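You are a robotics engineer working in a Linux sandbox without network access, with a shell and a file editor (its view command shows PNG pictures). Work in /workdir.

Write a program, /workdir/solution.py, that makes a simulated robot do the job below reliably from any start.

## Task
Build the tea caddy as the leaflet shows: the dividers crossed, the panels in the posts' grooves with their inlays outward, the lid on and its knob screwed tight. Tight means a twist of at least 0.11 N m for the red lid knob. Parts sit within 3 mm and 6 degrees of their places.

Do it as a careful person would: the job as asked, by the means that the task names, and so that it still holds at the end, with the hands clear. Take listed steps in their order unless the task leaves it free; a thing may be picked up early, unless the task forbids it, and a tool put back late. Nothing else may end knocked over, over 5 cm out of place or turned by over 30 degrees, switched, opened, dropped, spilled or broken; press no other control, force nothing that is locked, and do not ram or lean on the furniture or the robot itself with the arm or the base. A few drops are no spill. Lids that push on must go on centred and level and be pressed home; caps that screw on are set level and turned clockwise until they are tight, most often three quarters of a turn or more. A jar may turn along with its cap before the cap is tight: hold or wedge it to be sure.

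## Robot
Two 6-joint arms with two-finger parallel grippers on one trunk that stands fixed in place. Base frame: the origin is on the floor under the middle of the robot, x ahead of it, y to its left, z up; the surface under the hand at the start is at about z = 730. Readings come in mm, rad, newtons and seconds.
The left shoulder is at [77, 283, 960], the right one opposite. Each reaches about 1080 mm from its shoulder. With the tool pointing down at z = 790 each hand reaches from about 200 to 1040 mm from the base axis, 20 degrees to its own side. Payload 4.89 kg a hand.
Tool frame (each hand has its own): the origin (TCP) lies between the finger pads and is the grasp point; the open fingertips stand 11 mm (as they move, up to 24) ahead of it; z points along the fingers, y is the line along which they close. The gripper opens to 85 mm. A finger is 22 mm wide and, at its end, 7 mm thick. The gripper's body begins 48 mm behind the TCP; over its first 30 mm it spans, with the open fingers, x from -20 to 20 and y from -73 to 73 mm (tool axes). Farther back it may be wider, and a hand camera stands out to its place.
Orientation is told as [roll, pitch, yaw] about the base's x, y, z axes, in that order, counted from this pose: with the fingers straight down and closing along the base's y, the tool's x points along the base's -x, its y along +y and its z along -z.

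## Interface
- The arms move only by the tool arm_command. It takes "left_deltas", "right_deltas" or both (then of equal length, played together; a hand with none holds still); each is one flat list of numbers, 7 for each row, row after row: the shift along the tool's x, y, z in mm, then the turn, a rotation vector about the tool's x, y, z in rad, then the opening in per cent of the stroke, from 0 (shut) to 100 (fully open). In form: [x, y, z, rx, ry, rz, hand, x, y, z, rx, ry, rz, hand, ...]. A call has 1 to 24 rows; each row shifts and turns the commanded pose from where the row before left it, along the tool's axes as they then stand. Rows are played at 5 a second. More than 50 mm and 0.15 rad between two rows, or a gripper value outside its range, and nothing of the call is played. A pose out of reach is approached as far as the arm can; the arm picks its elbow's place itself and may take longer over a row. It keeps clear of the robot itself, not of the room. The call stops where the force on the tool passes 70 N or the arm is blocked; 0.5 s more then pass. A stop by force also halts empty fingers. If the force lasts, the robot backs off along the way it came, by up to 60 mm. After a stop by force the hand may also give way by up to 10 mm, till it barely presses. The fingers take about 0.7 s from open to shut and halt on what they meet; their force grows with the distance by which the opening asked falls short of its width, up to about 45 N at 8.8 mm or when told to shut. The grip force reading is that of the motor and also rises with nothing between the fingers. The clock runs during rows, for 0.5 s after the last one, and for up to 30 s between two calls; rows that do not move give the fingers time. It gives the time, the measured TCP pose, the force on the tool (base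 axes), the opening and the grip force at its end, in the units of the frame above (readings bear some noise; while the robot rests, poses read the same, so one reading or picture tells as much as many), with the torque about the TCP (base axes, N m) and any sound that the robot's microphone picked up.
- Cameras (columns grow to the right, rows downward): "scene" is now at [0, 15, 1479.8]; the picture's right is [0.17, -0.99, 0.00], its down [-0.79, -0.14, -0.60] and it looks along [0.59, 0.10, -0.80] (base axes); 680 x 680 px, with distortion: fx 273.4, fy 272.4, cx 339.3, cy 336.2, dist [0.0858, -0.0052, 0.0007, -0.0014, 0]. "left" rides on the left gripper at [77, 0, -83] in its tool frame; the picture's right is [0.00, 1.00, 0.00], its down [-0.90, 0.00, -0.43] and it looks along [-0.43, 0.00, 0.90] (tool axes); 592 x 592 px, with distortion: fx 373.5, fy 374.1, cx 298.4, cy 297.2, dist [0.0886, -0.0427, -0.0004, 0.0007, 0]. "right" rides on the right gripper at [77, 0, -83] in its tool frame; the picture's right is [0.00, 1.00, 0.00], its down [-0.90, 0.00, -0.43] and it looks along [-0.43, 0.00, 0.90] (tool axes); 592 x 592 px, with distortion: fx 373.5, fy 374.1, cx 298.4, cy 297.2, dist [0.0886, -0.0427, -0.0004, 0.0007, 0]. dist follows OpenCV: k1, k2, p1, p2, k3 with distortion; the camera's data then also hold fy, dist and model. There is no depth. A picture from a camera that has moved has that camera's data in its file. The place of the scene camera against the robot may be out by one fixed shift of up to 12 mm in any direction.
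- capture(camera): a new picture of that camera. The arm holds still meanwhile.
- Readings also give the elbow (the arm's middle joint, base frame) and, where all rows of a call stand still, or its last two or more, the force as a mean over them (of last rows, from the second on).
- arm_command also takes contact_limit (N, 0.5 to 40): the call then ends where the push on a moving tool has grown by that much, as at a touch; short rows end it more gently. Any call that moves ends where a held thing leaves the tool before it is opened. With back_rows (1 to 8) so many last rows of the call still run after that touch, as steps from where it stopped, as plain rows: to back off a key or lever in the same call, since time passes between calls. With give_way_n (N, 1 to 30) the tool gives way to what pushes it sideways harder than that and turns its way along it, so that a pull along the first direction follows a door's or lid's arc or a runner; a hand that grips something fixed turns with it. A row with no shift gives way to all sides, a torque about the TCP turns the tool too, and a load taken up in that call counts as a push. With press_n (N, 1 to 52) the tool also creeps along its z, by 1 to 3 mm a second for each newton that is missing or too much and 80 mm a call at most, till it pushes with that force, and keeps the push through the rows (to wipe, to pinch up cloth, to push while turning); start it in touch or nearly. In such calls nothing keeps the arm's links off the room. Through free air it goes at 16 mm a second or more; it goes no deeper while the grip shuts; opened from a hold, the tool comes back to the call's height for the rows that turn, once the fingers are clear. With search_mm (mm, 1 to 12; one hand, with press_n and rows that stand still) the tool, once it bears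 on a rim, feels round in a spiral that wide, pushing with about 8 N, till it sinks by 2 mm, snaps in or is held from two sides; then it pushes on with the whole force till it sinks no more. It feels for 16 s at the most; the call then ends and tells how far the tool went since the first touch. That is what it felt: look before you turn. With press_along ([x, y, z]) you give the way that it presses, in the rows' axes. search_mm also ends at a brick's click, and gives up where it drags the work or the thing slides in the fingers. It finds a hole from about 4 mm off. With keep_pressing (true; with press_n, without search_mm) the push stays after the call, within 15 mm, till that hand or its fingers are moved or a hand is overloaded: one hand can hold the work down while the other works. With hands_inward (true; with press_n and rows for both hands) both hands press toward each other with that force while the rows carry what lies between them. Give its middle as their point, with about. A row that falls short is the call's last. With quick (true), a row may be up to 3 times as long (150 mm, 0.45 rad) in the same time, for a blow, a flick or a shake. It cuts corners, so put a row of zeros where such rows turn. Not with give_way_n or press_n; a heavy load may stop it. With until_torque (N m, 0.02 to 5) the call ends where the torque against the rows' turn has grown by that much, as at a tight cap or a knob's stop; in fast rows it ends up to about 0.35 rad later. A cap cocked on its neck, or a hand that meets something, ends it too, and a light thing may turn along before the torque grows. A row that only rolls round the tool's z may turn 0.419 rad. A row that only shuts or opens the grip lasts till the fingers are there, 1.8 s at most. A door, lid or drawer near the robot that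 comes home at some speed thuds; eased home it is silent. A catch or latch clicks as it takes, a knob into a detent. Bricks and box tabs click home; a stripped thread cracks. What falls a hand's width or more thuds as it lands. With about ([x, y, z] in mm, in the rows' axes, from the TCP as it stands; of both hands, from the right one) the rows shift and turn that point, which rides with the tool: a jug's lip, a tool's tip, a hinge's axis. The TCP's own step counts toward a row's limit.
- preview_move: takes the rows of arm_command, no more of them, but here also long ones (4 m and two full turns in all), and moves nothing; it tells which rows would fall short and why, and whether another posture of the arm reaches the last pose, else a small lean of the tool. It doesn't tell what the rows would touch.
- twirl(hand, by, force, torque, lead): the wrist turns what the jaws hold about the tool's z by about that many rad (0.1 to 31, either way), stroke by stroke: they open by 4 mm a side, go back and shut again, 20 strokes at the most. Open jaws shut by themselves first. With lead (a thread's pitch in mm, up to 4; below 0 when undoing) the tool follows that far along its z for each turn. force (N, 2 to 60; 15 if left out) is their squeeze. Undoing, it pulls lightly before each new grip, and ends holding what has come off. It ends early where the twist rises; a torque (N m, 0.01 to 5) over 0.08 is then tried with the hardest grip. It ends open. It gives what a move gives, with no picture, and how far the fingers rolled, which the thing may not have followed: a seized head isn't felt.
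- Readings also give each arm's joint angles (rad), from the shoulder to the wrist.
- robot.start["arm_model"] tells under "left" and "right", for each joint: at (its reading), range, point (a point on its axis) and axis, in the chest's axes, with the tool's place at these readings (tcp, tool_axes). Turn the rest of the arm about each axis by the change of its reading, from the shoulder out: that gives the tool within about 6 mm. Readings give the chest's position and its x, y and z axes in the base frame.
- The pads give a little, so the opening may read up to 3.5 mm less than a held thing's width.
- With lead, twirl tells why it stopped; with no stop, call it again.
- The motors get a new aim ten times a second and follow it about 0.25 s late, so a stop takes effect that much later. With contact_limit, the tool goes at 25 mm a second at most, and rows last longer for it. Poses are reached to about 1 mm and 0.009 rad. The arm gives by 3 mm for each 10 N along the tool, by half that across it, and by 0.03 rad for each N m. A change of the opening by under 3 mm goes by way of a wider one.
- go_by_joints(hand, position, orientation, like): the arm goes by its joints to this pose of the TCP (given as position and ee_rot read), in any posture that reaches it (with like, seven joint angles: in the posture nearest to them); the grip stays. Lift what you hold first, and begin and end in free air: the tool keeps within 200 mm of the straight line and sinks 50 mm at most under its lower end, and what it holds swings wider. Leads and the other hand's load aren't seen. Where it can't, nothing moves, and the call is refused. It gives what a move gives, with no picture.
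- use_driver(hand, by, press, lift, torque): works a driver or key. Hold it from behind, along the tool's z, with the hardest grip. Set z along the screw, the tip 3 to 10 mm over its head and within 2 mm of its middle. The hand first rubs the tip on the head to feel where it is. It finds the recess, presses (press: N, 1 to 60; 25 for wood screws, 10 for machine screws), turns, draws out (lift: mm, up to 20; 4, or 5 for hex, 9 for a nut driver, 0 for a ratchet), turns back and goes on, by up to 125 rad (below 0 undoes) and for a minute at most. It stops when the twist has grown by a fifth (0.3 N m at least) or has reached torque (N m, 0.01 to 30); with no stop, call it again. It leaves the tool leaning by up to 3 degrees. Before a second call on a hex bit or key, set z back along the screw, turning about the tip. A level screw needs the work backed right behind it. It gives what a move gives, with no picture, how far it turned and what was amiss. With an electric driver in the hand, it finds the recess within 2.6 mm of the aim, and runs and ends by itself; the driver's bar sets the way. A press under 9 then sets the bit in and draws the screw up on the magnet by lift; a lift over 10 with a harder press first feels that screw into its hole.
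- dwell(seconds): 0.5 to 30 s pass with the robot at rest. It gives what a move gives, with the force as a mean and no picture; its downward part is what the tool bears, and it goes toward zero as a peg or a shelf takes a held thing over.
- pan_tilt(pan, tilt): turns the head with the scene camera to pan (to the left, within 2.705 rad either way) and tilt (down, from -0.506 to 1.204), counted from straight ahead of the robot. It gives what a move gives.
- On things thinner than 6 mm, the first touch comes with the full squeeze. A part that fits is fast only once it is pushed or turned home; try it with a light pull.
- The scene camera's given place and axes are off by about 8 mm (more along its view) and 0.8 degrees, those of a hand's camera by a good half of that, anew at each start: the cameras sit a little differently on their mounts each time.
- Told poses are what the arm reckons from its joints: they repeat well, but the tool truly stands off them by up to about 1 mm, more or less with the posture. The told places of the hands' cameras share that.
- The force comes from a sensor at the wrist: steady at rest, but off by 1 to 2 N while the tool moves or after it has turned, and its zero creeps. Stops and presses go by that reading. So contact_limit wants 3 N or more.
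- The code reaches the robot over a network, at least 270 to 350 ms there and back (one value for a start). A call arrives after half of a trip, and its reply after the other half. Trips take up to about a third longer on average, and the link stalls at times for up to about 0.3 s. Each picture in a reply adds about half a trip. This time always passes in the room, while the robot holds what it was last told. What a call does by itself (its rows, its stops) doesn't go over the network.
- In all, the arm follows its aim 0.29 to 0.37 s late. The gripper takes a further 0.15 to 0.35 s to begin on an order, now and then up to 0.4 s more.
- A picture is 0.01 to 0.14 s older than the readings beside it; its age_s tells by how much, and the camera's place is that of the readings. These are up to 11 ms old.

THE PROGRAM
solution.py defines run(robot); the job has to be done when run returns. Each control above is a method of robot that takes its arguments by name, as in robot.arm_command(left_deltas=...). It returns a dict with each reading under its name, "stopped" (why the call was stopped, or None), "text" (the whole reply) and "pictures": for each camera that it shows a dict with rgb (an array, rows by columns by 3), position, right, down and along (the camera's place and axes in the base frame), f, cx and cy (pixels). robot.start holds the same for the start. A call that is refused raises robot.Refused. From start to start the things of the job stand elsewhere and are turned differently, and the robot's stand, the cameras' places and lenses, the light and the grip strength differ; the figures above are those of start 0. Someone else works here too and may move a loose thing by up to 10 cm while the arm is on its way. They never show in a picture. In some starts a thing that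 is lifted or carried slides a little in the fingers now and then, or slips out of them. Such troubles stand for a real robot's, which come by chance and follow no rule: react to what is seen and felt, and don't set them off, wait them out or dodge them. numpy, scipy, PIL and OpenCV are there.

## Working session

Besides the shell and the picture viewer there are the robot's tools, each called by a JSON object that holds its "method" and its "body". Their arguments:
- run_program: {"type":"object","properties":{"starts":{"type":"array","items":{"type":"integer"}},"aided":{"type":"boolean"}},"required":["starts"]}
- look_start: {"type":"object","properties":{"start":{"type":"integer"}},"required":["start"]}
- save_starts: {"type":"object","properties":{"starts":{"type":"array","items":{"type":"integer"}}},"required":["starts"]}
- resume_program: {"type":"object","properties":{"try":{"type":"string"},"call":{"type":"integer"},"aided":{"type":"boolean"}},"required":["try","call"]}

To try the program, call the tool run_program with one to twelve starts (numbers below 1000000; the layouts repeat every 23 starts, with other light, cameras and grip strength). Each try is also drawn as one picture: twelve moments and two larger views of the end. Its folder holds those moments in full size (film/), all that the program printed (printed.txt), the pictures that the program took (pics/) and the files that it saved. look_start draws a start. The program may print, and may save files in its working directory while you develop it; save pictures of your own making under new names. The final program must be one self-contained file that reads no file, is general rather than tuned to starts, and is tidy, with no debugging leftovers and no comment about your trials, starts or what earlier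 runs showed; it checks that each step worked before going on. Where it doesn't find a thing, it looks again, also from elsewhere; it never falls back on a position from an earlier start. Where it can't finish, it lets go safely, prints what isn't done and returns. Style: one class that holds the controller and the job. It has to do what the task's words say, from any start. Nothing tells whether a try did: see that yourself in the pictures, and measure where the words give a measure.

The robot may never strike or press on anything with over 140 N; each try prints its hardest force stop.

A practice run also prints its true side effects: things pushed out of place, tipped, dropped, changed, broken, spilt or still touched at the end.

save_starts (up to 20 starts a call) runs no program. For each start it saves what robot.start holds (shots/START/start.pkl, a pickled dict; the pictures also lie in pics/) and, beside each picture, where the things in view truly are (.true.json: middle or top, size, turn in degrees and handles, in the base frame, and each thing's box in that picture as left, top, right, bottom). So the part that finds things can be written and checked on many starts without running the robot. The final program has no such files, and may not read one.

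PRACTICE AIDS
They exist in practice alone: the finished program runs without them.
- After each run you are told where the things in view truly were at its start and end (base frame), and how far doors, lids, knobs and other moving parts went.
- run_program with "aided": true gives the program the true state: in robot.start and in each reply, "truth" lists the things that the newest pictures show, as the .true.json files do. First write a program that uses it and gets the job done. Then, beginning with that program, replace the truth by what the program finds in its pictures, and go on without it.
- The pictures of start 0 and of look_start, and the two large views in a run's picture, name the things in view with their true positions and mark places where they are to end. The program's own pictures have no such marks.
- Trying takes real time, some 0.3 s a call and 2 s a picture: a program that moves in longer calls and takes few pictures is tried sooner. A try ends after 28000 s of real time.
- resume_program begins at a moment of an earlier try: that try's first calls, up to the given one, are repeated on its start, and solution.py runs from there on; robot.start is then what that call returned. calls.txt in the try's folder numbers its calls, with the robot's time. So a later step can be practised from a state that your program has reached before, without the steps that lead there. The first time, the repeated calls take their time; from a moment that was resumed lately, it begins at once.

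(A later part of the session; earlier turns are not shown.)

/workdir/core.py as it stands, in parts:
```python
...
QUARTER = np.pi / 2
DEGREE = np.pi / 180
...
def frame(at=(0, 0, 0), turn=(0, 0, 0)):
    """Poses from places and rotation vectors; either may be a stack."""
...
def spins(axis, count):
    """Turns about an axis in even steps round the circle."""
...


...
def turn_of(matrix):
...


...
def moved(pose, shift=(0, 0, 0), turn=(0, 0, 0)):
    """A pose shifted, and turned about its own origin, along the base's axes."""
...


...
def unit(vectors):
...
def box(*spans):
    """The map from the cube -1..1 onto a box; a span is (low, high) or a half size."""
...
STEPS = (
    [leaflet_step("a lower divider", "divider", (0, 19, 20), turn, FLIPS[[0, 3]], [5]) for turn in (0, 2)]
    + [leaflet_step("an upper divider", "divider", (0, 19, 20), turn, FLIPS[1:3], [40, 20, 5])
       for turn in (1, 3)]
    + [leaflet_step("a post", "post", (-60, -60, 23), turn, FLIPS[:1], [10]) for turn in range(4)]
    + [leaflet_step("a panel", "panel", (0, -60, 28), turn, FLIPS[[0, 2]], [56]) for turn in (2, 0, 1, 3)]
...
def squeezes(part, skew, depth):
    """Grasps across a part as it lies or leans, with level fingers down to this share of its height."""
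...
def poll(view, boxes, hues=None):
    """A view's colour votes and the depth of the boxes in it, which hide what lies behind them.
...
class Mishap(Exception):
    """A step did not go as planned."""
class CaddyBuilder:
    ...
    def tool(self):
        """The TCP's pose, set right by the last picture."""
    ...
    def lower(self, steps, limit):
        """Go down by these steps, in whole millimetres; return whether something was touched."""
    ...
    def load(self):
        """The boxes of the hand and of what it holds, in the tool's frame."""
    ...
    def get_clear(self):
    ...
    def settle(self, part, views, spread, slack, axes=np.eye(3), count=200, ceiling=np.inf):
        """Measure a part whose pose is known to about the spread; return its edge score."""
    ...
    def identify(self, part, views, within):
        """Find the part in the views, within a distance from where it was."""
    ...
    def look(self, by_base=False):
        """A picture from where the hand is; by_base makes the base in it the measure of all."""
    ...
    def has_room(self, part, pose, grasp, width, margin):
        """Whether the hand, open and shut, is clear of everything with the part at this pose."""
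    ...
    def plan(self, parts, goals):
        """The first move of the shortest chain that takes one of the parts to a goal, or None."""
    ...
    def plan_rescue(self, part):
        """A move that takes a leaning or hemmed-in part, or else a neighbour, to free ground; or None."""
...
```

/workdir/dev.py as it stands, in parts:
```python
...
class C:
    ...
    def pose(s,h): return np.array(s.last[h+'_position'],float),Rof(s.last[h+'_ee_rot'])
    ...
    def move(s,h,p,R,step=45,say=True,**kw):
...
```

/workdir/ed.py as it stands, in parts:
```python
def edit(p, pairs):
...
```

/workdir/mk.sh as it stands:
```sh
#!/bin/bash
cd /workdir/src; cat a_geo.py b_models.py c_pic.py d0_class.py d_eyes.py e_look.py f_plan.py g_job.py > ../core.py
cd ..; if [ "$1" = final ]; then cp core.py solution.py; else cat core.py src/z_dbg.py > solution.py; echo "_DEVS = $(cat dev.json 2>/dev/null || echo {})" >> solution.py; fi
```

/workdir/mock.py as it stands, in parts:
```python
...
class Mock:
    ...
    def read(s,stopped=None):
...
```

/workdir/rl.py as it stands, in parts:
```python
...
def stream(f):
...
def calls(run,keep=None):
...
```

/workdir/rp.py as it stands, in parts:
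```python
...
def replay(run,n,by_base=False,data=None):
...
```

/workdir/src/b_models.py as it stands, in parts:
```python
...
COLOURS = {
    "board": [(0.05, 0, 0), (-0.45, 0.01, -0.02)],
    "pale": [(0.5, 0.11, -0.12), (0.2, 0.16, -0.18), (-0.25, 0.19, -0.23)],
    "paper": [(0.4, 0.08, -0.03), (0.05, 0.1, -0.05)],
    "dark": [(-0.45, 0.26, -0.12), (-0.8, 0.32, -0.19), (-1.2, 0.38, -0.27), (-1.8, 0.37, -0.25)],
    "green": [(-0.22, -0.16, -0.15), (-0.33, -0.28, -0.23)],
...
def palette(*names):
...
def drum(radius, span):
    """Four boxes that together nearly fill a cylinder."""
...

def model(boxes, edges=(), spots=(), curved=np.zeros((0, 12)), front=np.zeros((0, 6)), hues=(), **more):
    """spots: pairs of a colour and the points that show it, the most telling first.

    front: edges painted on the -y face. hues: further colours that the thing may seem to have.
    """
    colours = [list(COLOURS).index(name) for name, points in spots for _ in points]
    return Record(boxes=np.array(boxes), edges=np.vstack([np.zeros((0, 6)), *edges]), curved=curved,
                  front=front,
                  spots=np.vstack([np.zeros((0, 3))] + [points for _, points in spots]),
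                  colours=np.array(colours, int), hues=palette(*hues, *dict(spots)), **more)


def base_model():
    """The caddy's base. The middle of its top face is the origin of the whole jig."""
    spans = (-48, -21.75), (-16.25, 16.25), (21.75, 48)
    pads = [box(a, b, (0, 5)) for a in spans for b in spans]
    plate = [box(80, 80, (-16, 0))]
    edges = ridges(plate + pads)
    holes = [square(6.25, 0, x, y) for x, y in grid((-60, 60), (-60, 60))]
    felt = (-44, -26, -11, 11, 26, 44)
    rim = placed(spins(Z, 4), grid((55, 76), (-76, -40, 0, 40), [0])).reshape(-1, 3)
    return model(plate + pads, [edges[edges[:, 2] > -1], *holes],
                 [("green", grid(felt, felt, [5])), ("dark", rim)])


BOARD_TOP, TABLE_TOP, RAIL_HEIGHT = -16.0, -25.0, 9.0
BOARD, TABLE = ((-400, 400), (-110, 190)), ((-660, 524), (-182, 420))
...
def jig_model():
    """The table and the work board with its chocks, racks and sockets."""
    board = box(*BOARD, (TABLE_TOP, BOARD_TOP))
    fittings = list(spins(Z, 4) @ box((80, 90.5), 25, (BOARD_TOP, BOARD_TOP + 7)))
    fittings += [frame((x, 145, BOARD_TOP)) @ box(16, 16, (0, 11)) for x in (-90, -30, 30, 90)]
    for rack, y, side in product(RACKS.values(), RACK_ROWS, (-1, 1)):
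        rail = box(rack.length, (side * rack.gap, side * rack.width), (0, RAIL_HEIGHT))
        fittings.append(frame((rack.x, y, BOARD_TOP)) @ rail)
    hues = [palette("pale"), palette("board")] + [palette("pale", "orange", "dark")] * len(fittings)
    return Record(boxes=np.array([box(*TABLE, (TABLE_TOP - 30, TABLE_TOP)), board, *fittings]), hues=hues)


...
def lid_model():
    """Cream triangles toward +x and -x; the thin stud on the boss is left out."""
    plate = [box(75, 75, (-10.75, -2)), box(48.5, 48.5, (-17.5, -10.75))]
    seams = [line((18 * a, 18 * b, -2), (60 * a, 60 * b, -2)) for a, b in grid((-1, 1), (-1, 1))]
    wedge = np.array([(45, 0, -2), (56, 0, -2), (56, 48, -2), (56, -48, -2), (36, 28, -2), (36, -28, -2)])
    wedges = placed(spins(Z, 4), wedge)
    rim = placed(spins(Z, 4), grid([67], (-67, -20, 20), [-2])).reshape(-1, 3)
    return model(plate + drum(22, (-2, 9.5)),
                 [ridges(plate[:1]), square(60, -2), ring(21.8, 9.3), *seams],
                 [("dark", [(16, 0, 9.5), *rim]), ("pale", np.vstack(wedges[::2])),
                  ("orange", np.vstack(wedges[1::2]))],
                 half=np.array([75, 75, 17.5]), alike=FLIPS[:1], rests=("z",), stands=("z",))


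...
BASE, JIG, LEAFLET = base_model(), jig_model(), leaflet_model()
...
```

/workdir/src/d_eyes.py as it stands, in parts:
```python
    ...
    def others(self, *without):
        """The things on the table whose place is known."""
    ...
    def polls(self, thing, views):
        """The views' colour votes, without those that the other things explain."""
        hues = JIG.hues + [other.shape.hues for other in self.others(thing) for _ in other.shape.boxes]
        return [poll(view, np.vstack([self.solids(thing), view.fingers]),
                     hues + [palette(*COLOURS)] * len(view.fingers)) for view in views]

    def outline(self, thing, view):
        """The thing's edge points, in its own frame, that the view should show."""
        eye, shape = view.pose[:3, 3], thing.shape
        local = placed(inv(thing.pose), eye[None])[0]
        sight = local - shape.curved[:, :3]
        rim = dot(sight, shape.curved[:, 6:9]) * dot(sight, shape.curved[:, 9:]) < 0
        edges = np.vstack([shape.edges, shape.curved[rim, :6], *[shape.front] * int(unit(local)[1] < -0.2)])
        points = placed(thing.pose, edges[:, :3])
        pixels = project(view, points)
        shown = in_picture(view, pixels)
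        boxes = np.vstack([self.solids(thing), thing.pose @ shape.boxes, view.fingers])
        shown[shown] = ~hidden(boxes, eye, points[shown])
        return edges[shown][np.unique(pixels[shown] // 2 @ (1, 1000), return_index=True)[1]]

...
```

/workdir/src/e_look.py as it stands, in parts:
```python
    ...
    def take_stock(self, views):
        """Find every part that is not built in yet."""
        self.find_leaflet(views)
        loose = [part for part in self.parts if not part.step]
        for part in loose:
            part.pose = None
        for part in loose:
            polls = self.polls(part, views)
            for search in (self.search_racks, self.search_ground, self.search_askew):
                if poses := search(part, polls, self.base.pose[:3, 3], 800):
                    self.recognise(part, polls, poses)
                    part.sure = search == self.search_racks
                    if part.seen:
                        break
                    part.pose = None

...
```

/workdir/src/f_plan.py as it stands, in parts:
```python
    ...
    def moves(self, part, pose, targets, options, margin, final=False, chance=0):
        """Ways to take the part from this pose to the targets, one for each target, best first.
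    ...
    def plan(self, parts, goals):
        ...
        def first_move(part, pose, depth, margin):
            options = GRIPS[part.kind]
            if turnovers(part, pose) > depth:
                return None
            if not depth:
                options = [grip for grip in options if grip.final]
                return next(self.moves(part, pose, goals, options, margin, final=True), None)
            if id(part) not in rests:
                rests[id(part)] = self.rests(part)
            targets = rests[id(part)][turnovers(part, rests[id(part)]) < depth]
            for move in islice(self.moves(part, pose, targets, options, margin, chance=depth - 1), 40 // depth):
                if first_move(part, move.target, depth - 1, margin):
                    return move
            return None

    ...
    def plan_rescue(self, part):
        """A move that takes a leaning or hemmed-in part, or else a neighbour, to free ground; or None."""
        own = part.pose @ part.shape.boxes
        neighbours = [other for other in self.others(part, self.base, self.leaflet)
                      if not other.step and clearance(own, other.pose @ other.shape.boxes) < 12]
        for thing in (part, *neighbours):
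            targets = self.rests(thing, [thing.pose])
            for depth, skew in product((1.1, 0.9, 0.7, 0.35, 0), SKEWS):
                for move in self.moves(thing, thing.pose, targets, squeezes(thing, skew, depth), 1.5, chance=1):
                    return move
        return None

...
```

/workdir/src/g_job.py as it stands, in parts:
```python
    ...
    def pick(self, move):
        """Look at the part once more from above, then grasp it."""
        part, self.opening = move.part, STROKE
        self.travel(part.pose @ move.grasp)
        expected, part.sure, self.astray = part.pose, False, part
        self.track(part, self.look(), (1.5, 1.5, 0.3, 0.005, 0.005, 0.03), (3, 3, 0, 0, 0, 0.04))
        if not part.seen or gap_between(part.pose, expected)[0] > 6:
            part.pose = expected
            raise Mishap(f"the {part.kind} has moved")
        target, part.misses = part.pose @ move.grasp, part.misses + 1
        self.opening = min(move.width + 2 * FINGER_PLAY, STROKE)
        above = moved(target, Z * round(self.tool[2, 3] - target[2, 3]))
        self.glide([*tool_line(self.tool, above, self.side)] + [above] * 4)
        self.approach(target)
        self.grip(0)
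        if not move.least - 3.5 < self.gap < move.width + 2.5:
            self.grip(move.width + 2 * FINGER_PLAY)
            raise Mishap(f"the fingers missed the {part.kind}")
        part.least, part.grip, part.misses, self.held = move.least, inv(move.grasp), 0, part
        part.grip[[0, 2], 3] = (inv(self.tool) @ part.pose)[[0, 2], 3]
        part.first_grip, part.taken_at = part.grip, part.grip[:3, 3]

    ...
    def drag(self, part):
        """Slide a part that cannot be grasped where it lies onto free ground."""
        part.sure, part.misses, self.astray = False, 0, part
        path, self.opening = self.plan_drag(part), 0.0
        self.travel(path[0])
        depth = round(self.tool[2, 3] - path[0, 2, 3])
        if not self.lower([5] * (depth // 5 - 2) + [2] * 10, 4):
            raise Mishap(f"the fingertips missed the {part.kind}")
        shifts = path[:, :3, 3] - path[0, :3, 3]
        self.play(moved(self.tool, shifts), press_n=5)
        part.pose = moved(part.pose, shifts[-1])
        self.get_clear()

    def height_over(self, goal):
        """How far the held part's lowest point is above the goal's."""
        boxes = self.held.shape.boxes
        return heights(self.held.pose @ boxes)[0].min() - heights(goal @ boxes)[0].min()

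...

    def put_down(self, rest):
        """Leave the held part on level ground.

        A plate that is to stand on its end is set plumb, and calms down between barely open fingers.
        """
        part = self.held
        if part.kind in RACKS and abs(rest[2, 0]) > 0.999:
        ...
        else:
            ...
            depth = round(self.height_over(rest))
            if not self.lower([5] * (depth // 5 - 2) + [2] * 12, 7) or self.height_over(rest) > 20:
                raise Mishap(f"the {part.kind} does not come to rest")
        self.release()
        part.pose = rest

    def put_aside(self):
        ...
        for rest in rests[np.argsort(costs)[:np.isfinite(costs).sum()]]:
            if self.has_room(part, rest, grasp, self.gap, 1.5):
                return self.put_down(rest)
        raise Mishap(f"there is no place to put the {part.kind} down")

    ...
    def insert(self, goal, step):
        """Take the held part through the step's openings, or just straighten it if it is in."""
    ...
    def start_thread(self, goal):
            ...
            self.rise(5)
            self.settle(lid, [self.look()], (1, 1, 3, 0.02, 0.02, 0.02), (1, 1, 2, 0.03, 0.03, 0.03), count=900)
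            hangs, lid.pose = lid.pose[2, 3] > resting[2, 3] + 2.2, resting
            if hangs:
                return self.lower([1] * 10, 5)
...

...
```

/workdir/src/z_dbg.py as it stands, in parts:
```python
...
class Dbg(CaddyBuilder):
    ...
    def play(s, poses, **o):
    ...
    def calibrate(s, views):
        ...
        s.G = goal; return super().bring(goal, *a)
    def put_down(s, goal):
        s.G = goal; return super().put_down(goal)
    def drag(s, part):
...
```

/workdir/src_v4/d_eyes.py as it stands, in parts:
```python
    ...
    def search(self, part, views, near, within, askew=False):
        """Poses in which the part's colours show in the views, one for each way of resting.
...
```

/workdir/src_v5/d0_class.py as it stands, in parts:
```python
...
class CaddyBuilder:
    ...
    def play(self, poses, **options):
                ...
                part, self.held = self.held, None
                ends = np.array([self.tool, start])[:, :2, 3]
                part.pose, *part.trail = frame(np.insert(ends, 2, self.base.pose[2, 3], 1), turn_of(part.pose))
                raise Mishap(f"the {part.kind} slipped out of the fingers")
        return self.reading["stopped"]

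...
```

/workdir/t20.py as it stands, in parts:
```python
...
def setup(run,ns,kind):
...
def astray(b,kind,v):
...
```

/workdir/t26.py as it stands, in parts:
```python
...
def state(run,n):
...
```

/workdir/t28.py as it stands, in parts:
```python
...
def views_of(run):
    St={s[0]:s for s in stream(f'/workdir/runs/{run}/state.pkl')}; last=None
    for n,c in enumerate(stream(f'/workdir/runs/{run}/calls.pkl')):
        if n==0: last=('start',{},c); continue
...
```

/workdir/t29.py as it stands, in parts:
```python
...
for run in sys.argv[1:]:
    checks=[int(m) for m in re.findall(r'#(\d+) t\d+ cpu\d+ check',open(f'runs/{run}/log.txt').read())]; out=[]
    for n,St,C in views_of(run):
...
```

```bash
cd /workdir; export OMP_NUM_THREADS=1; python3 - <<'EOF'
from ed import edit
edit('b_models.py',[
(("def model(boxes","def base_model"),'''def model(boxes, edges=(), spots=(), curved=(), front=(), hues=(), coat=(), **more):
    """What a thing looks like, in its own frame.

    spots: pairs of a colour and the points that show it, the most telling first. front: edges that
    are painted on the -y face. hues: further colours that it may seem to have. coat: pairs of a box
    and its palette, if not all of the thing may show all of its colours.
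    """
    return Record(boxes=np.array(boxes), edges=np.vstack([np.zeros((0, 6)), *edges]),
                  curved=np.reshape(curved, (-1, 12)), front=np.reshape(front, (-1, 6)),
                  spots=np.vstack([points for _, points in spots]),
                  colours=np.array([list(COLOURS).index(name) for name, points in spots for _ in points]),
                  coat=coat or [(solid, palette(*hues, *dict(spots))) for solid in boxes], **more)


'''),
('''    hues = [palette("pale"), palette("board")] + [palette("pale", "orange", "dark")] * len(fittings)
    return Record(boxes=np.array([box(*TABLE, (TABLE_TOP - 30, TABLE_TOP)), board, *fittings]), hues=hues)
''','''    boxes = np.array([box(*TABLE, (TABLE_TOP - 30, TABLE_TOP)), board, *fittings])
    hues = [palette("pale"), palette("board")] + [palette("pale", "orange", "dark")] * len(fittings)
    return Record(boxes=boxes, coat=list(zip(boxes, hues)))
'''),
('''    return model(plate + drum(22, (-2, 9.5)),
                 [ridges''','''    boxes = plate + drum(22, (-2, 9.5))
    diamonds = [frame((x, y, -2), QUARTER / 2 * Z) @ box(half, half, 0.4)
                for x, y, half in ((30, 0, 21), (45, 30, 10.5), (45, -30, 10.5))]
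    coat = [(solid, palette("dark", "orange")) for solid in boxes]
    coat.append((box(60, 60, (-2, -1.8)), palette("pale", "orange")))
    coat += [(spin @ diamond, palette(name)) for spin, name in zip(spins(Z, 4), ("pale", "orange") * 2)
             for diamond in diamonds]
    return model(boxes, [ridges'''),
('''                  ("orange", np.vstack(wedges[1::2]))],
''','''                  ("orange", np.vstack(wedges[1::2]))], coat=coat,
'''),
])
edit('d_eyes.py',[(("        hues = JIG.hues +","    def outline"),'''        coats = [(self.base.pose, JIG)] + [(other.pose, other.shape) for other in self.others(thing)]
        boxes, hues = zip(*[(pose @ solid, hue) for pose, shape in coats for solid, hue in shape.coat])
        return [poll(view, np.vstack([boxes, view.fingers]), hues + (palette(*COLOURS),) * len(view.fingers))
                for view in views]

''')])
edit('e_look.py',[('self.base.pose[:3, 3], 800)','self.base.pose[:3, 3], 600)')])
edit('g_job.py',[
('''        part.least, part.grip, part.misses, self.held = move.least, inv(move.grasp), 0, part
''','''        part.least, part.width, part.misses, self.held = move.least, move.width, 0, part
        part.grip = inv(move.grasp)
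'''),
(('''        shifts = path[:, :3, 3] - path[0, :3, 3]''','''    def height_over'''),'''        start, way = self.tool, path[-1, :3, 3] - path[0, :3, 3]
        self.play(moved(start, np.outer(np.arange(0, norm(way), 2), unit(way)) - 2 * Z), contact_limit=15)
        part.pose = moved(part.pose, self.tool[:3, 3] - start[:3, 3])
        self.get_clear()

'''),
('''    def put_down(self, rest):''','''    def put_down(self, rest, highest=20):'''),
('''            if not self.lower([5] * (depth // 5 - 2) + [2] * 12, 7) or self.height_over(rest) > 20:
                raise Mishap(f"the {part.kind} does not come to rest")''',
'''            self.lower([5] * (depth // 5 - 2) + [2] * 12, 7)
            if self.height_over(rest) > highest:
                raise Mishap(f"the {part.kind} met something on the way down")'''),
('''            if self.has_room(part, rest, grasp, self.gap, 1.5):
                return self.put_down(rest)
''','''            if self.has_room(part, rest, grasp, max(self.gap, part.width), 1.5):
                return self.put_down(rest, np.inf)
'''),
])
edit('z_dbg.py',[('''    def put_down(s, goal):
        s.G = goal; return super().put_down(goal)''','''    def put_down(s, goal, *a):
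        s.G = goal; return super().put_down(goal, *a)''')])
EOF
./mk.sh; cat > t31.py <<'EOF'
"""stock benchmark on recorded runs"""
from t28 import *
import time
def views_upto(run,ns):
    D=load(run,set(ns)); _cache=None
    b,_=replay(run,ns[-1],False,D); V=[]; T={}
    return D,b
for run in sys.argv[1:]:
    St={s[0]:s for s in stream(f'/workdir/runs/{run}/state.pkl')}; C={}; 
    for n,c in enumerate(stream(f'/workdir/runs/{run}/calls.pkl')):
        C[n]=('start',{},c) if n==0 else c
        if n>34: break
    log=open(f'runs/{run}/log.txt').read(); import re; last=int(re.search(r'#(\d+) t\d+ cpu\d+ stock',log).group(1))
    ns=[n for n in St if 0<n<=last and C[n][0]=='capture' and C[n][1]['camera']!='scene']; after=St[min(n for n in St if n>last)]
    views=[]; truth={}
    for n in ns:
        s=list(St[n]); s[2:4]=after[2:4]; b,v=replay(run,n,False,(C,{n:s})); views.append(v)
        for t in b.truth or []: truth[t['name'],tuple(np.round(np.array(t['centre'])/8))]=t
    t0=time.time(); b.calibrate(views); b.take_stock(views); out=[]
    for p in b.parts:
        if p.pose is None: out.append('MISSING '+p.kind); continue
        T=[t for t in truth.values() if p.kind in t['name'] and ('knob' in t['name'])==(p.kind=='knob')]
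        t=min(T,key=lambda t:norm(p.pose[:3,3]-t['centre'])); d=norm(p.pose[:3,3]-t['centre']); tilt=np.arccos(np.clip(p.pose[2,2],-1,1))/DEGREE
        yaw=(np.arctan2(p.pose[1,0],p.pose[0,0])/DEGREE-t['yaw']+180)%360-180
        bad=d>4 or abs(tilt-t['tilt'])>10 or (p.kind in('post','panel') and t['tilt']==0 and abs(yaw)>8)
        if bad: out.append('%s d%.0f tilt %.0f/%d yaw %.0f'%(p.kind,d,tilt,t['tilt'],yaw))
    print(run,len(views),out or 'ok','%.0fs'%(time.time()-t0),flush=True)
EOF
R=($(ls runs | grep -E "^01[3-8]_" | sort -t_ -k2 -u)); echo ${#R[@]}; python3 t31.py ${R[@]:0:12} & python3 t31.py ${R[@]:12}; wait
```

```text
22
013_start30 15 ok 10s
017_start100 15 ok 10s
013_start33 15 ok 10s
017_start101 15 ok 10s
013_start38 15 ok 9s
017_start102 15 ok 9s
013_start44 15 ok 10s
017_start103 15 ok 10s
014_start50 15 ok 11s
017_start104 15 ok 11s
014_start51 15 ok 11s
017_start105 15 ok 11s
014_start53 15 ok 11s
017_start106 15 ok 10s
017_start108 15 ok 10s
014_start55 15 ok 10s
018_start109 15 ok 10s
014_start57 15 ok 10s
018_start110 15 ok 11s
014_start58 15 ok 11s
013_start24 15 ['knob d1 tilt 177/74 yaw 89'] 12s
013_start27 15 ok 10s
```

```bash
cd /workdir; export OMP_NUM_THREADS=1; cat > t32.py <<'EOF'
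from t20 import *
run='018_start105'
for ns in (list(range(785,802,2)),list(range(803,820,2)),list(range(821,838,2)),list(range(839,856,2))):
    b,views,truth=setup(run,ns,'panel'); b.take_stock(views); p=[p for p in b.parts if p.kind=='panel' and not p.step][0]
    print(p.pose is not None and (p.pose[:3,3]-(593,-34,765),p.pose[2,:3],p.quality))
b.random=np.random.default_rng(1); print(b.plan([p],b.base.pose@STEPS[11].poses) is not None); m=b.plan_rescue(p); print(m and (m.part.kind,m.width,m.grasp[:3,3]))
for ns in ([650,652],[650,652,654,656],[654,656]):
    b,views,truth=setup(run,ns,'panel'); p=astray(b,'panel',views[-1]); b.astray=p; k=p.pose; b.identify(p,views,250); print(ns,(k[:3,3]-(593,-34,765)).round(),p.seen,p.pose[:3,3]-(593,-34,765),p.quality)
EOF
python3 t32.py; grep -h -A14 -E "REST \[[^]]* (39\.5|30\.5|29\.5|38\.5) ?\]" runs/018_start*/log.txt | grep -E "REST|recognise" | sed -E 's/ +/ /g; s/ t[0-9]+ cpu[0-9]+//' | awk '/REST/{w=$0; sub(/.* w /,"",w); sub(/ tcp.*/,"",w); k=$3; f=1; next} f{t=$NF; print k, w, $5,$6,$7,$8; f=0}'
```

```text
(array([ 0.61,  0.05, -0.71]), array([0.  , 0.96, 0.27]), np.float32(0.45782763))
False
(array([ 0.73,  0.28, -1.06]), array([0.  , 0.96, 0.27]), np.float32(0.45637614))
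(array([ 0.5 ,  0.25, -0.59]), array([-0.  ,  0.96, -0.27]), np.float32(0.45827562))
False
('panel', np.float64(55.835826659407985), array([43.57,  9.8 , -2.72]))
[650, 652] [-113. -134.  -10.] True [ 0.1   0.09 -0.62] 0.44997892
[650, 652, 654, 656] [ 11. -33. -10.] True [ 0.07  0.14 -0.5 ] 0.48125476
[654, 656] [ 11. -33. -10.] True [ 0.05  0.22 -0.42] 0.48734993
panel 56.0 [423.52 246.38 -11.74] [
panel 56.0 [400.28 258.42 28.62] [-69.42
divider 40.0 [128. -18.75 -5.12] [-88.11
divider 40.0 [179.23 -1.77 39.05] [
panel 56.0 [319.71 -21.92 -13.1 ]
panel 56.0 [260.24 -41.54 37.36] [-57.35
divider 40.0 [442.71 78.73 30.62] [-68.21
panel 56.0 [441.25 -82.17 29.25] [
divider 40.0 [398.9 -89.57 -14.33] [89.14
divider 40.0 [387.54 4.15 -14.49] [
divider 40.0 [284.4 45.21 -5.11] [-92.09
divider 40.0 [390.55 5.27 -14.01] [-90.23
divider 40.0 [438.46 -1.29 30.27] [-59.45
divider 5.0 [381.8 11.85 -14.26] [
divider 40.0 [436.89 -81.17 29.99] [
panel 56.0 [348.91 123.4 -13.04] [
panel 56.0 [252.34 107.5 -13.08] [
panel 56.0 [258.57 97.52 -12.94] [
panel 56.0 [199.03 118.51 37.87] [
panel 7.0 [320.61 98.09 37.47] [-79.97
```

```bash
cd /workdir; for r in runs/018_start*; do grep -h -A16 -E "REST \[[^]]* (39\.5|30\.5|29\.5|38\.5) ?\]" $r/log.txt | grep -E "REST|recognise|track|seated|play.*L5|limit': 5|TEST|MISHAP" | sed -E 's/ +/ /g; s/ t[0-9]+ cpu[0-9]+//; s/\[ /[/g' | awk -v r=$r '/REST/{if(line)print line; w=$0; sub(/.* w /,"",w); sub(/ lean.*/,"",w); line=substr(r,15) " " $1 " w" w; n=0; f=1; next} f&&/track/{n++; if(n==3){t=$0; sub(/.*track [a-z]+ /,"",t); sub(/seen.*TRUTH d/,"|",t); sub(/yaw.*tilt/,"tilt",t); line=line " trk " t}} f&&/seated/{t=$0; sub(/.*seated/,"",t); line=line " seat" t} f&&/TEST|MISHAP/{line=line " X"} f&&/recognise/{line=line " -> z " $7; f=0} END{print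 line}'; done | cut -c1-230
```

```text
100 #451 w56.0 tcp [11. 20. 0.] X X -> z -11.74]
100 #474 w56.0 tcp [-17. 10. -0.] trk [0.26 0.18 -0.18] [0.06 -0.02 0.28] | [-0.2 0.2 -1.1] tilt 90 seat [0.9 -0.01 -0.17] [-0.02 0.3 0.36] -> z 28.62]
100 #499 w7.0 tcp [-56. 0. -30.]
104 #187 w40.0 tcp [-15. -23. 0.] trk [-0.06 0.06 0.11] [-0.01 -0. 0.7 ] | [0.9 0.4 0.8] tilt 90 seat [0.12 0.16 -0.09] [0.03 -0.12 0.49] -> z -5.12]
104 #214 w40.0 tcp [25. -22. -0.]
104 #233 w40.0 tcp [16. 23. 0.] trk [-0.02 -0.18 0.03] [0.07 -0.13 0.23] | [0.6 -0.8 -0.7] tilt 90 seat [-0.89 0.49 -0.17] [-0.15 -0.07 0.33] -> z 39.05]
104 #258 w5.0 tcp [-56. -0. -22.]
104 #590 w56.0 tcp [-14. 20. -0.] X X -> z -13.1
104 #609 w56.0 tcp [-14. 20. 0.] trk [0.11 0.06 0.02] [-0.03 -0.08 0.22] | [0.9 0.4 1. ] tilt 90 seat [-0.48 0.36 -0.93] [-0.3 -0.32 -0.08] -> z 37.36]
104 #637 w7.0 tcp [56. 0. -30.]
105 #201 w40.0 tcp [16. 23. -0.] trk [-0.53 -0.41 -0.1 ] [-0.16 0.2 0.08] | [0.3 0.7 -0.1] tilt 90 seat [0.31 0.2 -0.26] [-0.26 0.56 0.21] -> z 30.62]
105 #226 w5.0 tcp [-56. 0. -22.]
105 #716 w56.0 tcp [14. -20. 0.] trk [-0.41 -0. -0.18] [-0.02 -0.03 -0.17] | [0.4 0.2 -0.8] tilt 89 seat [-0.3 -0.12 -0.34] [0.11 0.05 -0.14] -> z 29.25]
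105 #744 w7.0 tcp [56. 0. -30.]
106 #167 w40.0 tcp [9. -22. -0.] trk [0.18 -0.26 0.25] [0.05 0.14 -0.09] | [-0.2 0.3 0.3] tilt 90
109 #145 w40.0 tcp [-16. -23. 0.] X X -> z -14.33]
109 #163 w40.0 tcp [-16. -23. -0.] trk [0.27 -0.15 0.06] [0.07 -0.2 0.18] | [-0.6 -1. 0.8] tilt 89 seat [0.12 -0.11 -0.01] [0.37 0.35 0.17] -> z -14.49]
109 #189 w40.0 tcp [-16. -23. 0.] trk [-0.14 -0.02 0.04] [-0.01 0.01 -0.03] | [-0.2 -1.5 0. ] tilt 90 seat [0.74 0.23 -0.2 ] [0.13 -0.02 -0.43] -> z -5.11]
109 #214 w40.0 tcp [-16. -16. -0.] trk [0.52 -0.42 0.05] [0. -0.07 0.14] | [-1. -0.7 -0.1] tilt 90 seat [0.37 -0.77 -0.47] [0.34 -0.53 0.26] -> z -14.01]
109 #242 w40.0 tcp [-16. 23. 0.] trk [0.32 0.16 0.04] [-0.07 -0.07 -0.27] | [-0.5 -1.1 0.4] tilt 90 seat [0.6 0.02 -0.2 ] [-0.25 -0.06 -0.32] -> z 30.27]
109 #267 w5.0 tcp [-60. 0. 11.] X -> z -14.26]
109 #281 w40.0 tcp [-15. 23. 0.] trk [0.37 0.82 -0. ] [0.04 0.14 -0.39] | [0. -0.5 0.3] tilt 89 seat [0.62 -0.8 0.43] [0.24 0.79 -0.26] -> z 29.99]
109 #309 w5.0 tcp [56. 0. -22.]
109 #631 w56.0 tcp [14. 20. -0.] X X -> z -13.04]
109 #651 w56.0 tcp [14. 20. -0.] X -> z -13.08]
109 #666 w56.0 tcp [14. 20. 0.] X -> z -12.94]
109 #680 w56.0 tcp [14. 20. 0.] trk [-0.24 0.29 -0.15] [0.03 -0.07 0.36] | [0.1 -1.3 0.2] tilt 90 seat [-0.15 0.43 -0.08] [0.1 -0.18 0.23] -> z 37.87]
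109 #706 w7.0 tcp [-56. 0. -30.]
109 #720 w7.0 tcp [-61. 0. 19.] trk [0.13 -0.08 0.04] [0.08 -0.25 -0.06] | [0.4 -1. 0.6] tilt 90 seat [0.43 -0.69 -0.23] [0.25 0.21 -0.04] -> z 37.47]
109 #745 w7.0 tcp [-56. 0. -30.]
```

```bash
cd /workdir; export OMP_NUM_THREADS=1; awk 'length>110{print FILENAME": "FNR": "length}' src/[a-g]*.py; python3 - <<'EOF'
import ast,re
s=open('/workdir/core.py').read(); t=ast.parse(s); names=[]
for n in ast.walk(t):
    if isinstance(n,(ast.FunctionDef,ast.ClassDef)): names.append(n.name)
for n in t.body:
    if isinstance(n,ast.Assign):
        names+=[x.id for x in ast.walk(n) if isinstance(x,ast.Name) and isinstance(x.ctx,ast.Store)]
    if isinstance(n,(ast.Import,ast.ImportFrom)): names+=[a.asname or a.name for a in n.names]
print([n for n in set(names) if len(re.findall(r'\b'+n+r'\b',s))<2])
for f in ast.walk(t):
    if isinstance(f,ast.FunctionDef):
        st={x.id for x in ast.walk(f) if isinstance(x,ast.Name) and isinstance(x.ctx,ast.Store)}|{a.arg for a in f.args.args}
        ld={x.id for x in ast.walk(f) if isinstance(x,ast.Name) and isinstance(x.ctx,ast.Load)}
        if st-ld-{'_','self'}: print(f.name,st-ld-{'_','self'})
print(len(s.splitlines()))
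EOF
grep -n "SURFACE\|RAIL_HEIGHT" core.py; sed -n '/def drag/,/def height_over/p;/def put_down/,/def withdraw/p' core.py; sed -n '/def lid_model/,/def knob_model/p' core.py
```

```text
src/d0_class.py: 64: 111
src/f_plan.py: 113: 112
src/f_plan.py: 132: 112
src/g_job.py: 214: 112
['__init__']
1700
233:BOARD_TOP, TABLE_TOP, RAIL_HEIGHT = -16.0, -25.0, 9.0
246:        rail = box(rack.length, (side * rack.gap, side * rack.width), (0, RAIL_HEIGHT))
653:SURFACE = 730.0                                   # about the table's height
906:        places = grid(np.arange(250, 1150, 12), np.arange(-800, 800, 12), [SURFACE - TABLE_TOP])
1521:            self.lower([4] * int((self.held.pose[2, 3] - SURFACE) / 4 + 2), 6)
    def drag(self, part):
        """Slide a part that cannot be grasped where it lies onto free ground."""
        part.sure, part.misses, self.astray = False, 0, part
        path, self.opening = self.plan_drag(part), 0.0
        self.travel(path[0])
        depth = round(self.tool[2, 3] - path[0, 2, 3])
        if not self.lower([5] * (depth // 5 - 2) + [2] * 10, 4):
            raise Mishap(f"the fingertips missed the {part.kind}")
        start, way = self.tool, path[-1, :3, 3] - path[0, :3, 3]
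        self.play(moved(start, np.outer(np.arange(0, norm(way), 2), unit(way)) - 2 * Z), contact_limit=15)
        part.pose = moved(part.pose, self.tool[:3, 3] - start[:3, 3])
        self.get_clear()

    def height_over(self, goal):
    def put_down(self, rest, highest=20):
        """Leave the held part on level ground.

        A plate that is to stand on its end is set plumb, and calms down between barely open fingers.
        """
        part = self.held
        if part.kind in RACKS and abs(rest[2, 0]) > 0.999:
            self.bring(rest, 12, False)
            self.align(rest, 6)
            self.seat(rest)
            self.opening = self.gap + 4
            self.glide([self.tool] * 8)
        else:
            self.travel(rest @ inv(part.grip))
            depth = round(self.height_over(rest))
            self.lower([5] * (depth // 5 - 2) + [2] * 12, 7)
            if self.height_over(rest) > highest:
                raise Mishap(f"the {part.kind} met something on the way down")
        self.release()
        part.pose = rest

    def put_aside(self):
        """Put the held part down wherever the present grasp allows."""
        part = self.held
        rests, grasp = np.vstack([self.rests(part), self.rests(part, [part.pose])]), inv(part.grip)
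        costs = self.strain(rests @ grasp) + self.random.uniform(0, 0.5, len(rests))
        for rest in rests[np.argsort(costs)[:np.isfinite(costs).sum()]]:
            if self.has_room(part, rest, grasp, max(self.gap, part.width), 1.5):
                return self.put_down(rest, np.inf)
        raise Mishap(f"there is no place to put the {part.kind} down")

    def withdraw(self):
def lid_model():
    """Cream triangles toward +x and -x; the thin stud on the boss is left out."""
    plate = [box(75, 75, (-10.75, -2)), box(48.5, 48.5, (-17.5, -10.75))]
    seams = [line((18 * a, 18 * b, -2), (60 * a, 60 * b, -2)) for a, b in grid((-1, 1), (-1, 1))]
    wedge = np.array([(45, 0, -2), (56, 0, -2), (56, 48, -2), (56, -48, -2), (36, 28, -2), (36, -28, -2)])
    wedges = placed(spins(Z, 4), wedge)
    rim = placed(spins(Z, 4), grid([67], (-67, -20, 20), [-2])).reshape(-1, 3)
    boxes = plate + drum(22, (-2, 9.5))
    diamonds = [frame((x, y, -2), QUARTER / 2 * Z) @ box(half, half, 0.4)
                for x, y, half in ((30, 0, 21), (45, 30, 10.5), (45, -30, 10.5))]
    coat = [(solid, palette("dark", "orange")) for solid in boxes]
    coat.append((box(60, 60, (-2, -1.8)), palette("pale", "orange")))
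    coat += [(spin @ diamond, palette(name)) for spin, name in zip(spins(Z, 4), ("pale", "orange") * 2)
             for diamond in diamonds]
    return model(boxes, [ridges(plate[:1]), square(60, -2), ring(21.8, 9.3), *seams],
                 [("dark", [(16, 0, 9.5), *rim]), ("pale", np.vstack(wedges[::2])),
                  ("orange", np.vstack(wedges[1::2]))], coat=coat,
                 half=np.array([75, 75, 17.5]), alike=FLIPS[:1], rests=("z",), stands=("z",))


def knob_model():
```

```bash
cd /workdir; export OMP_NUM_THREADS=1; grep -h -i -E "crack|sound|thud|click" runs/01[3-8]*/log.txt | sed -E 's/#[0-9]+//' | cut -c1-150 | sort | uniq -c | sort -rn | head -5; grep -h twirl runs/018_start1{00,04,10}/log.txt | cut -c1-260; python3 - <<'EOF'
from ed import edit
edit('d0_class.py',[('''                ends = np.array([self.tool, start])[:, :2, 3]
                part.pose, *part.trail = frame(np.insert(ends, 2, self.base.pose[2, 3], 1), turn_of(part.pose))
''','''                ends = np.insert([self.tool[:2, 3], start[:2, 3]], 2, self.base.pose[2, 3], axis=1)
                part.pose, *part.trail = frame(ends, turn_of(part.pose))
''')])
edit('f_plan.py',[('''            for move in islice(self.moves(part, pose, targets, options, margin, chance=depth - 1), 40 // depth):
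''','''            moves = self.moves(part, pose, targets, options, margin, chance=depth - 1)
            for move in islice(moves, 40 // depth):
'''),
('''                for move in self.moves(thing, thing.pose, targets, squeezes(thing, skew, depth), 1.5, chance=1):
                    return move
''','''                options = squeezes(thing, skew, depth)
                if move := next(self.moves(thing, thing.pose, targets, options, 1.5, chance=1), None):
                    return move
''')])
edit('g_job.py',[('''        self.play(moved(start, np.outer(np.arange(0, norm(way), 2), unit(way)) - 2 * Z), contact_limit=15)
''','''        shifts = np.round(np.outer(np.arange(0, norm(way), 2), unit(way)))
        self.play(moved(start, shifts - 2 * Z), contact_limit=15)
'''),
('''            self.settle(lid, [self.look()], (1, 1, 3, 0.02, 0.02, 0.02), (1, 1, 2, 0.03, 0.03, 0.03), count=900)
''','''            self.settle(lid, [self.look()], (1, 1, 3, 0.02, 0.02, 0.02), (1, 1, 2, 0.03, 0.03, 0.03),
                        count=900)
''')])
EOF
echo '{}' > dev.json; ./mk.sh; awk 'length>110{print FILENAME": "FNR": "length}' src/[a-g]*.py; (python3 mock.py 7 | tail -2) & python3 mock.py 0,2:3:y,4:3:-y,12:3:y | tail -2; wait; cp -r src src_v6
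```

```text
     17        arm_command None ['heard: thud']
      1        arm_command stopped in row 5 (right hand): the held thing left the tool; the commanded pose is now the measured one ['heard: thud']
      1        arm_command stopped in row 13 (right hand): the held thing left the tool; the commanded pose is now the measured one ['heard: thud']
      1        arm_command None ['heard: thud', 'stops so far: 1, the hardest at 70 N']
      1        arm_command None ['heard: thud', 'hardest press of base, trunk or arm so far: 74 N', 'stops so far: 2']
      #589 twirl None ['fingers rolled: 9.006', 'strokes: 4']
      #591 twirl None ['fingers rolled: 9.006', 'strokes: 4']
      #593 twirl the twist at the wrist rose to the torque asked for ['fingers rolled: 7.435', 'strokes: 5']
      #721 twirl None ['fingers rolled: 9.006', 'strokes: 5']
      #723 twirl None ['fingers rolled: 9.006', 'strokes: 4']
      #725 twirl the twist at the wrist rose to the torque asked for ['fingers rolled: 7.435', 'strokes: 5']
      #666 twirl None ['fingers rolled: 9.006', 'strokes: 5']
      #668 twirl None ['fingers rolled: 9.006', 'strokes: 4']
      #670 twirl the twist at the wrist rose to the torque asked for ['fingers rolled: 7.33', 'strokes: 5']
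The caddy is built.
7 sim 757 s, 409 calls, cpu 71, picks 19, minc 99.0 14
Not done: a lower divider, an upper divider, an upper divider, a post, a post, a post, a post, a panel, a panel, a panel, a panel, the lid, the knob
0,2:3:y,4:3:-y,12:3:y sim 1110 s, 576 calls, cpu 316, picks 4, minc 99.0 1
```

```bash
cd /workdir; grep -E "== |MISHAP|TEST|DRAG|dragged|MOCK|plan |stock|pick |RESCUE" /tmp/mock0.txt | sed -E 's/ t[0-9]+ cpu/ c/; s/ +/ /g; s/ roll.*//' | cut -c1-170 | head -30; grep -n "press_n" mock.py | cut -c1-120
```

```text
#31 c14 stock: missing [] leaflet [-10.57 289.44]
#31 c14 == 0 a lower divider
 #31 c14 pick divider [-324.62 -64.94 3.88] [ 0.02 0.02 -0.02] final w 5.0 tcp [-0. -0. 26.] lean 0>0
#48 c16 == 1 a lower divider
 #48 c16 pick divider [-324.56 2.93 3.99] [-0.1 -0.02 0.03] final w 5.0 tcp [ 0. 0. 26.] lean 0>0
MOCK drop divider [-395.86 -19.21]
 #54 c17 MISHAP Mishap('the divider slipped out of the fingers')
 #63 c23 pick divider [-395.76 -19.3 -13.48] [-71.1 67.33 -66.72] REST [320. 258. 30.5] [ 69.28 -69.28 69.28] w 40.0 tcp [ 16. -22. -0.] lean 45>45
 #88 c31 pick divider [320.05 257.66 29.93] [ 69.56 69.66 -69.38] REST [320. 118. 4.] [ -0. -0. -150.] w 5.0 tcp [-56. 0. 22.] lean 45>45
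MOCK drop divider [338.32 216.75]
 #94 c31 MISHAP Mishap('the divider slipped out of the fingers')
 #102 c37 plan False 0s
 #102 c38 RESCUE False
 #102 c38 DRAG divider [338.34 216.69 -22.49] [ -3.55 126.18 -125.11]
 #107 c38 dragged to [338.34 216.69 -22.49] [ -3.55 126.18 -125.11]
 #115 c45 plan False 0s
 #115 c46 RESCUE False
 #115 c46 DRAG divider [338.37 216.67 -22.47] [ -3.54 126.15 -125.14]
 #120 c46 dragged to [338.37 216.67 -22.47] [ -3.54 126.15 -125.14]
 #128 c52 plan False 0s
 #128 c53 RESCUE False
 #128 c53 DRAG divider [338.38 216.68 -22.48] [ -3.63 126.17 -125.13]
 #133 c53 dragged to [338.38 216.68 -22.48] [ -3.63 126.17 -125.13]
 #141 c60 plan False 0s
 #141 c60 RESCUE False
 #141 c60 DRAG divider [338.38 216.67 -22.47] [ -3.63 126.18 -125.12]
 #146 c61 dragged to [338.38 216.67 -22.47] [ -3.63 126.18 -125.12]
 #154 c67 plan False 0s
 #154 c68 RESCUE False
 #154 c68 DRAG divider [338.4 216.63 -22.43] [ -3.6 126.25 -125.08]
34:    def arm_command(s,contact_limit=None,press_n=None,**k):
41:            if press_n:
```

```bash
cd /workdir; echo '{"any": {"random": 2, "drag": 2, "upto": 3}}' > dev.json; ./mk.sh; python3 -c "import solution"
```

```text
(no output)
```

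{"method": "run_program", "body": {"starts": [104,106,109], "aided": true}}

```text
start 104: the program ran to its end; ended at 557 s after 259 calls; force stops 0; side effects: none; picture: runs/019_start104/film.png
truly, at the start (base frame, mm): grooved corner post middle [573.0, 219.0, 763.0], turned 40.0 degrees; inlaid side panel middle [824.0, 371.0, 767.0], turned -135.0 degrees; slotted divider middle [923.0, 470.0, 759.0], turned -135.0 degrees; grooved corner post middle [879.0, 45.0, 763.0], turned -119.0 degrees; inlaid side panel middle [872.0, 323.0, 767.0], turned -135.0 degrees; slotted divider middle [971.0, 422.0, 759.0], turned -135.0 degrees; grooved corner post middle [707.0, 372.0, 763.0], turned 37.0 degrees; inlaid side panel middle [920.0, 275.0, 767.0], turned -135.0 degrees; slotted divider middle [1019.0, 374.0, 759.0], turned -135.0 degrees; grooved corner post middle [578.0, 154.0, 772.0], turned -25.0 degrees; inlaid side panel middle [968.0, 227.0, 767.0], turned -135.0 degrees; slotted divider middle [1067.0, 326.0, 759.0], turned -135.0 degrees; veneered caddy lid middle [669.0, -58.0, 756.0], turned 31.0 degrees; red lid knob middle [421.0, 4.0, 754.0], turned -119.0 degrees; caddy leaflet middle [931.0, -122.0, 863.0], turned -140.0 degrees; caddy base middle [739.0, 194.0, 749.0], turned -135.0 degrees
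truly, at the end (base frame, mm): grooved corner post middle [573.0, 219.0, 763.0], turned 40.0 degrees; inlaid side panel middle [824.0, 371.0, 767.0], turned -135.0 degrees; slotted divider middle [752.0, 181.0, 775.0], turned -135.0 degrees; grooved corner post middle [879.0, 45.0, 763.0], turned -119.0 degrees; inlaid side panel middle [872.0, 323.0, 767.0], turned -135.0 degrees; slotted divider middle [725.0, 208.0, 775.0], turned -135.0 degrees; grooved corner post middle [707.0, 372.0, 763.0], turned 37.0 degrees; inlaid side panel middle [920.0, 275.0, 767.0], turned -135.0 degrees; slotted divider middle [752.0, 208.0, 775.0], turned 135.0 degrees; grooved corner post middle [578.0, 154.0, 772.0], turned -24.0 degrees; inlaid side panel middle [968.0, 227.0, 767.0], turned -135.0 degrees; slotted divider middle [726.0, 181.0, 775.0], turned 135.0 degrees; veneered caddy lid middle [669.0, -58.0, 756.0], turned 31.0 degrees; red lid knob middle [421.0, 4.0, 754.0], turned -119.0 degrees; rough oak board middle [679.0, -651.0, 791.0], turned 45.0 degrees
a lower divider: the divider slipped out of the fingers
an upper divider: the divider slipped out of the fingers
Stopped: dev end
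Not done: a post, a post, a post, a post, a panel, a panel, a panel, a panel, the lid, the knob

start 106: the program ran to its end; ended at 857 s after 351 calls; force stops 0; side effects: none; picture: runs/019_start106/film.png
truly, at the start (base frame, mm): grooved corner post middle [837.0, -207.0, 763.0], turned -29.0 degrees; inlaid side panel middle [945.0, -270.0, 767.0], turned -180.0 degrees; slotted divider middle [1085.0, -270.0, 759.0], turned -180.0 degrees; grooved corner post middle [614.0, -250.0, 772.0], turned -114.0 degrees; inlaid side panel middle [945.0, -338.0, 767.0], turned -180.0 degrees; slotted divider middle [1085.0, -338.0, 759.0], turned -180.0 degrees; grooved corner post middle [636.0, -411.0, 772.0], turned -165.0 degrees; inlaid side panel middle [945.0, -406.0, 767.0], turned -180.0 degrees; slotted divider middle [1085.0, -406.0, 759.0], turned -180.0 degrees; grooved corner post middle [462.0, -267.0, 772.0], turned -154.0 degrees; inlaid side panel middle [945.0, -474.0, 767.0], turned -180.0 degrees; slotted divider middle [1085.0, -474.0, 759.0], turned -180.0 degrees; veneered caddy lid middle [522.0, -474.0, 756.0], turned 10.0 degrees; red lid knob middle [578.0, -199.0, 745.0], turned 88.0 degrees; caddy leaflet middle [706.0, -715.0, 863.0], turned -175.0 degrees; caddy base middle [760.0, -335.0, 749.0], turned -180.0 degrees
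truly, at the end (base frame, mm): grooved corner post middle [837.0, -207.0, 763.0], turned -29.0 degrees; inlaid side panel middle [945.0, -267.0, 767.0], turned -180.0 degrees; slotted divider middle [760.0, -353.0, 775.0], turned -180.0 degrees; grooved corner post middle [614.0, -250.0, 772.0], turned -114.0 degrees; inlaid side panel middle [945.0, -341.0, 767.0], turned -180.0 degrees; slotted divider middle [760.0, -315.0, 775.0], turned 0.0 degrees; grooved corner post middle [636.0, -411.0, 772.0], turned -165.0 degrees; inlaid side panel middle [945.0, -406.0, 767.0], turned -180.0 degrees; slotted divider middle [741.0, -335.0, 775.0], turned 90.0 degrees; grooved corner post middle [462.0, -267.0, 772.0], turned -154.0 degrees; inlaid side panel middle [379.0, -634.0, 758.0], turned 90.0 degrees; slotted divider middle [779.0, -334.0, 775.0], turned 90.0 degrees; veneered caddy lid middle [522.0, -474.0, 756.0], turned 10.0 degrees; red lid knob middle [578.0, -199.0, 745.0], turned 88.0 degrees
a lower divider: the divider slipped out of the fingers
a lower divider: no way was found to grasp the divider
a lower divider: no way was found to grasp the divider
a lower divider: the divider slipped out of the fingers
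Stopped: dev end
Not done: a post, a post, a post, a post, a panel, a panel, a panel, a panel, the lid, the knob

start 109: the program ran to its end; ended at 743 s after 315 calls; force stops 0; side effects: none; picture: runs/019_start109/film.png
truly, at the start (base frame, mm): grooved corner post middle [711.0, -7.0, 772.0], turned -80.0 degrees; inlaid side panel middle [824.0, 371.0, 767.0], turned -135.0 degrees; slotted divider middle [923.0, 470.0, 759.0], turned -135.0 degrees; grooved corner post middle [797.0, -42.0, 763.0], turned 87.0 degrees; inlaid side panel middle [872.0, 323.0, 767.0], turned -135.0 degrees; slotted divider middle [971.0, 422.0, 759.0], turned -135.0 degrees; grooved corner post middle [634.0, -74.0, 772.0], turned 102.0 degrees; inlaid side panel middle [920.0, 275.0, 767.0], turned -135.0 degrees; slotted divider middle [1019.0, 374.0, 759.0], turned -135.0 degrees; grooved corner post middle [718.0, -62.0, 772.0], turned 86.0 degrees; inlaid side panel middle [968.0, 227.0, 767.0], turned -135.0 degrees; slotted divider middle [1067.0, 326.0, 759.0], turned -135.0 degrees; veneered caddy lid middle [552.0, 88.0, 756.0], turned 72.0 degrees; red lid knob middle [462.0, -31.0, 754.0], turned -92.0 degrees; caddy base middle [739.0, 194.0, 749.0], turned -135.0 degrees; caddy parts board middle [767.0, 166.0, 740.0], turned -135.0 degrees
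truly, at the end (base frame, mm): grooved corner post middle [711.0, -7.0, 772.0], turned -80.0 degrees; inlaid side panel middle [824.0, 371.0, 767.0], turned -135.0 degrees; slotted divider middle [752.0, 181.0, 775.0], turned -135.0 degrees; grooved corner post middle [797.0, -42.0, 763.0], turned 87.0 degrees; inlaid side panel middle [872.0, 323.0, 767.0], turned -135.0 degrees; slotted divider middle [726.0, 208.0, 775.0], turned -135.0 degrees; grooved corner post middle [636.0, -74.0, 772.0], turned 106.0 degrees; inlaid side panel middle [920.0, 275.0, 767.0], turned -135.0 degrees; slotted divider middle [752.0, 208.0, 775.0], turned 135.0 degrees; grooved corner post middle [718.0, -62.0, 772.0], turned 86.0 degrees; inlaid side panel middle [968.0, 227.0, 767.0], turned -135.0 degrees; slotted divider middle [726.0, 181.0, 775.0], turned 135.0 degrees; veneered caddy lid middle [552.0, 88.0, 756.0], turned 72.0 degrees; red lid knob middle [463.0, -31.0, 754.0], turned -91.0 degrees; rough oak board middle [679.0, -651.0, 791.0], turned 45.0 degrees
an upper divider: the divider slipped out of the fingers
an upper divider: the divider slipped out of the fingers
an upper divider: the divider slipped out of the fingers
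an upper divider: the divider slipped out of the fingers
an upper divider: the fingers missed the divider
an upper divider: the fingers missed the divider
an upper divider: the fingers missed the divider
Stopped: dev end
Not done: a post, a post, a post, a post, a panel, a panel, a panel, a panel, the lid, the knob
```

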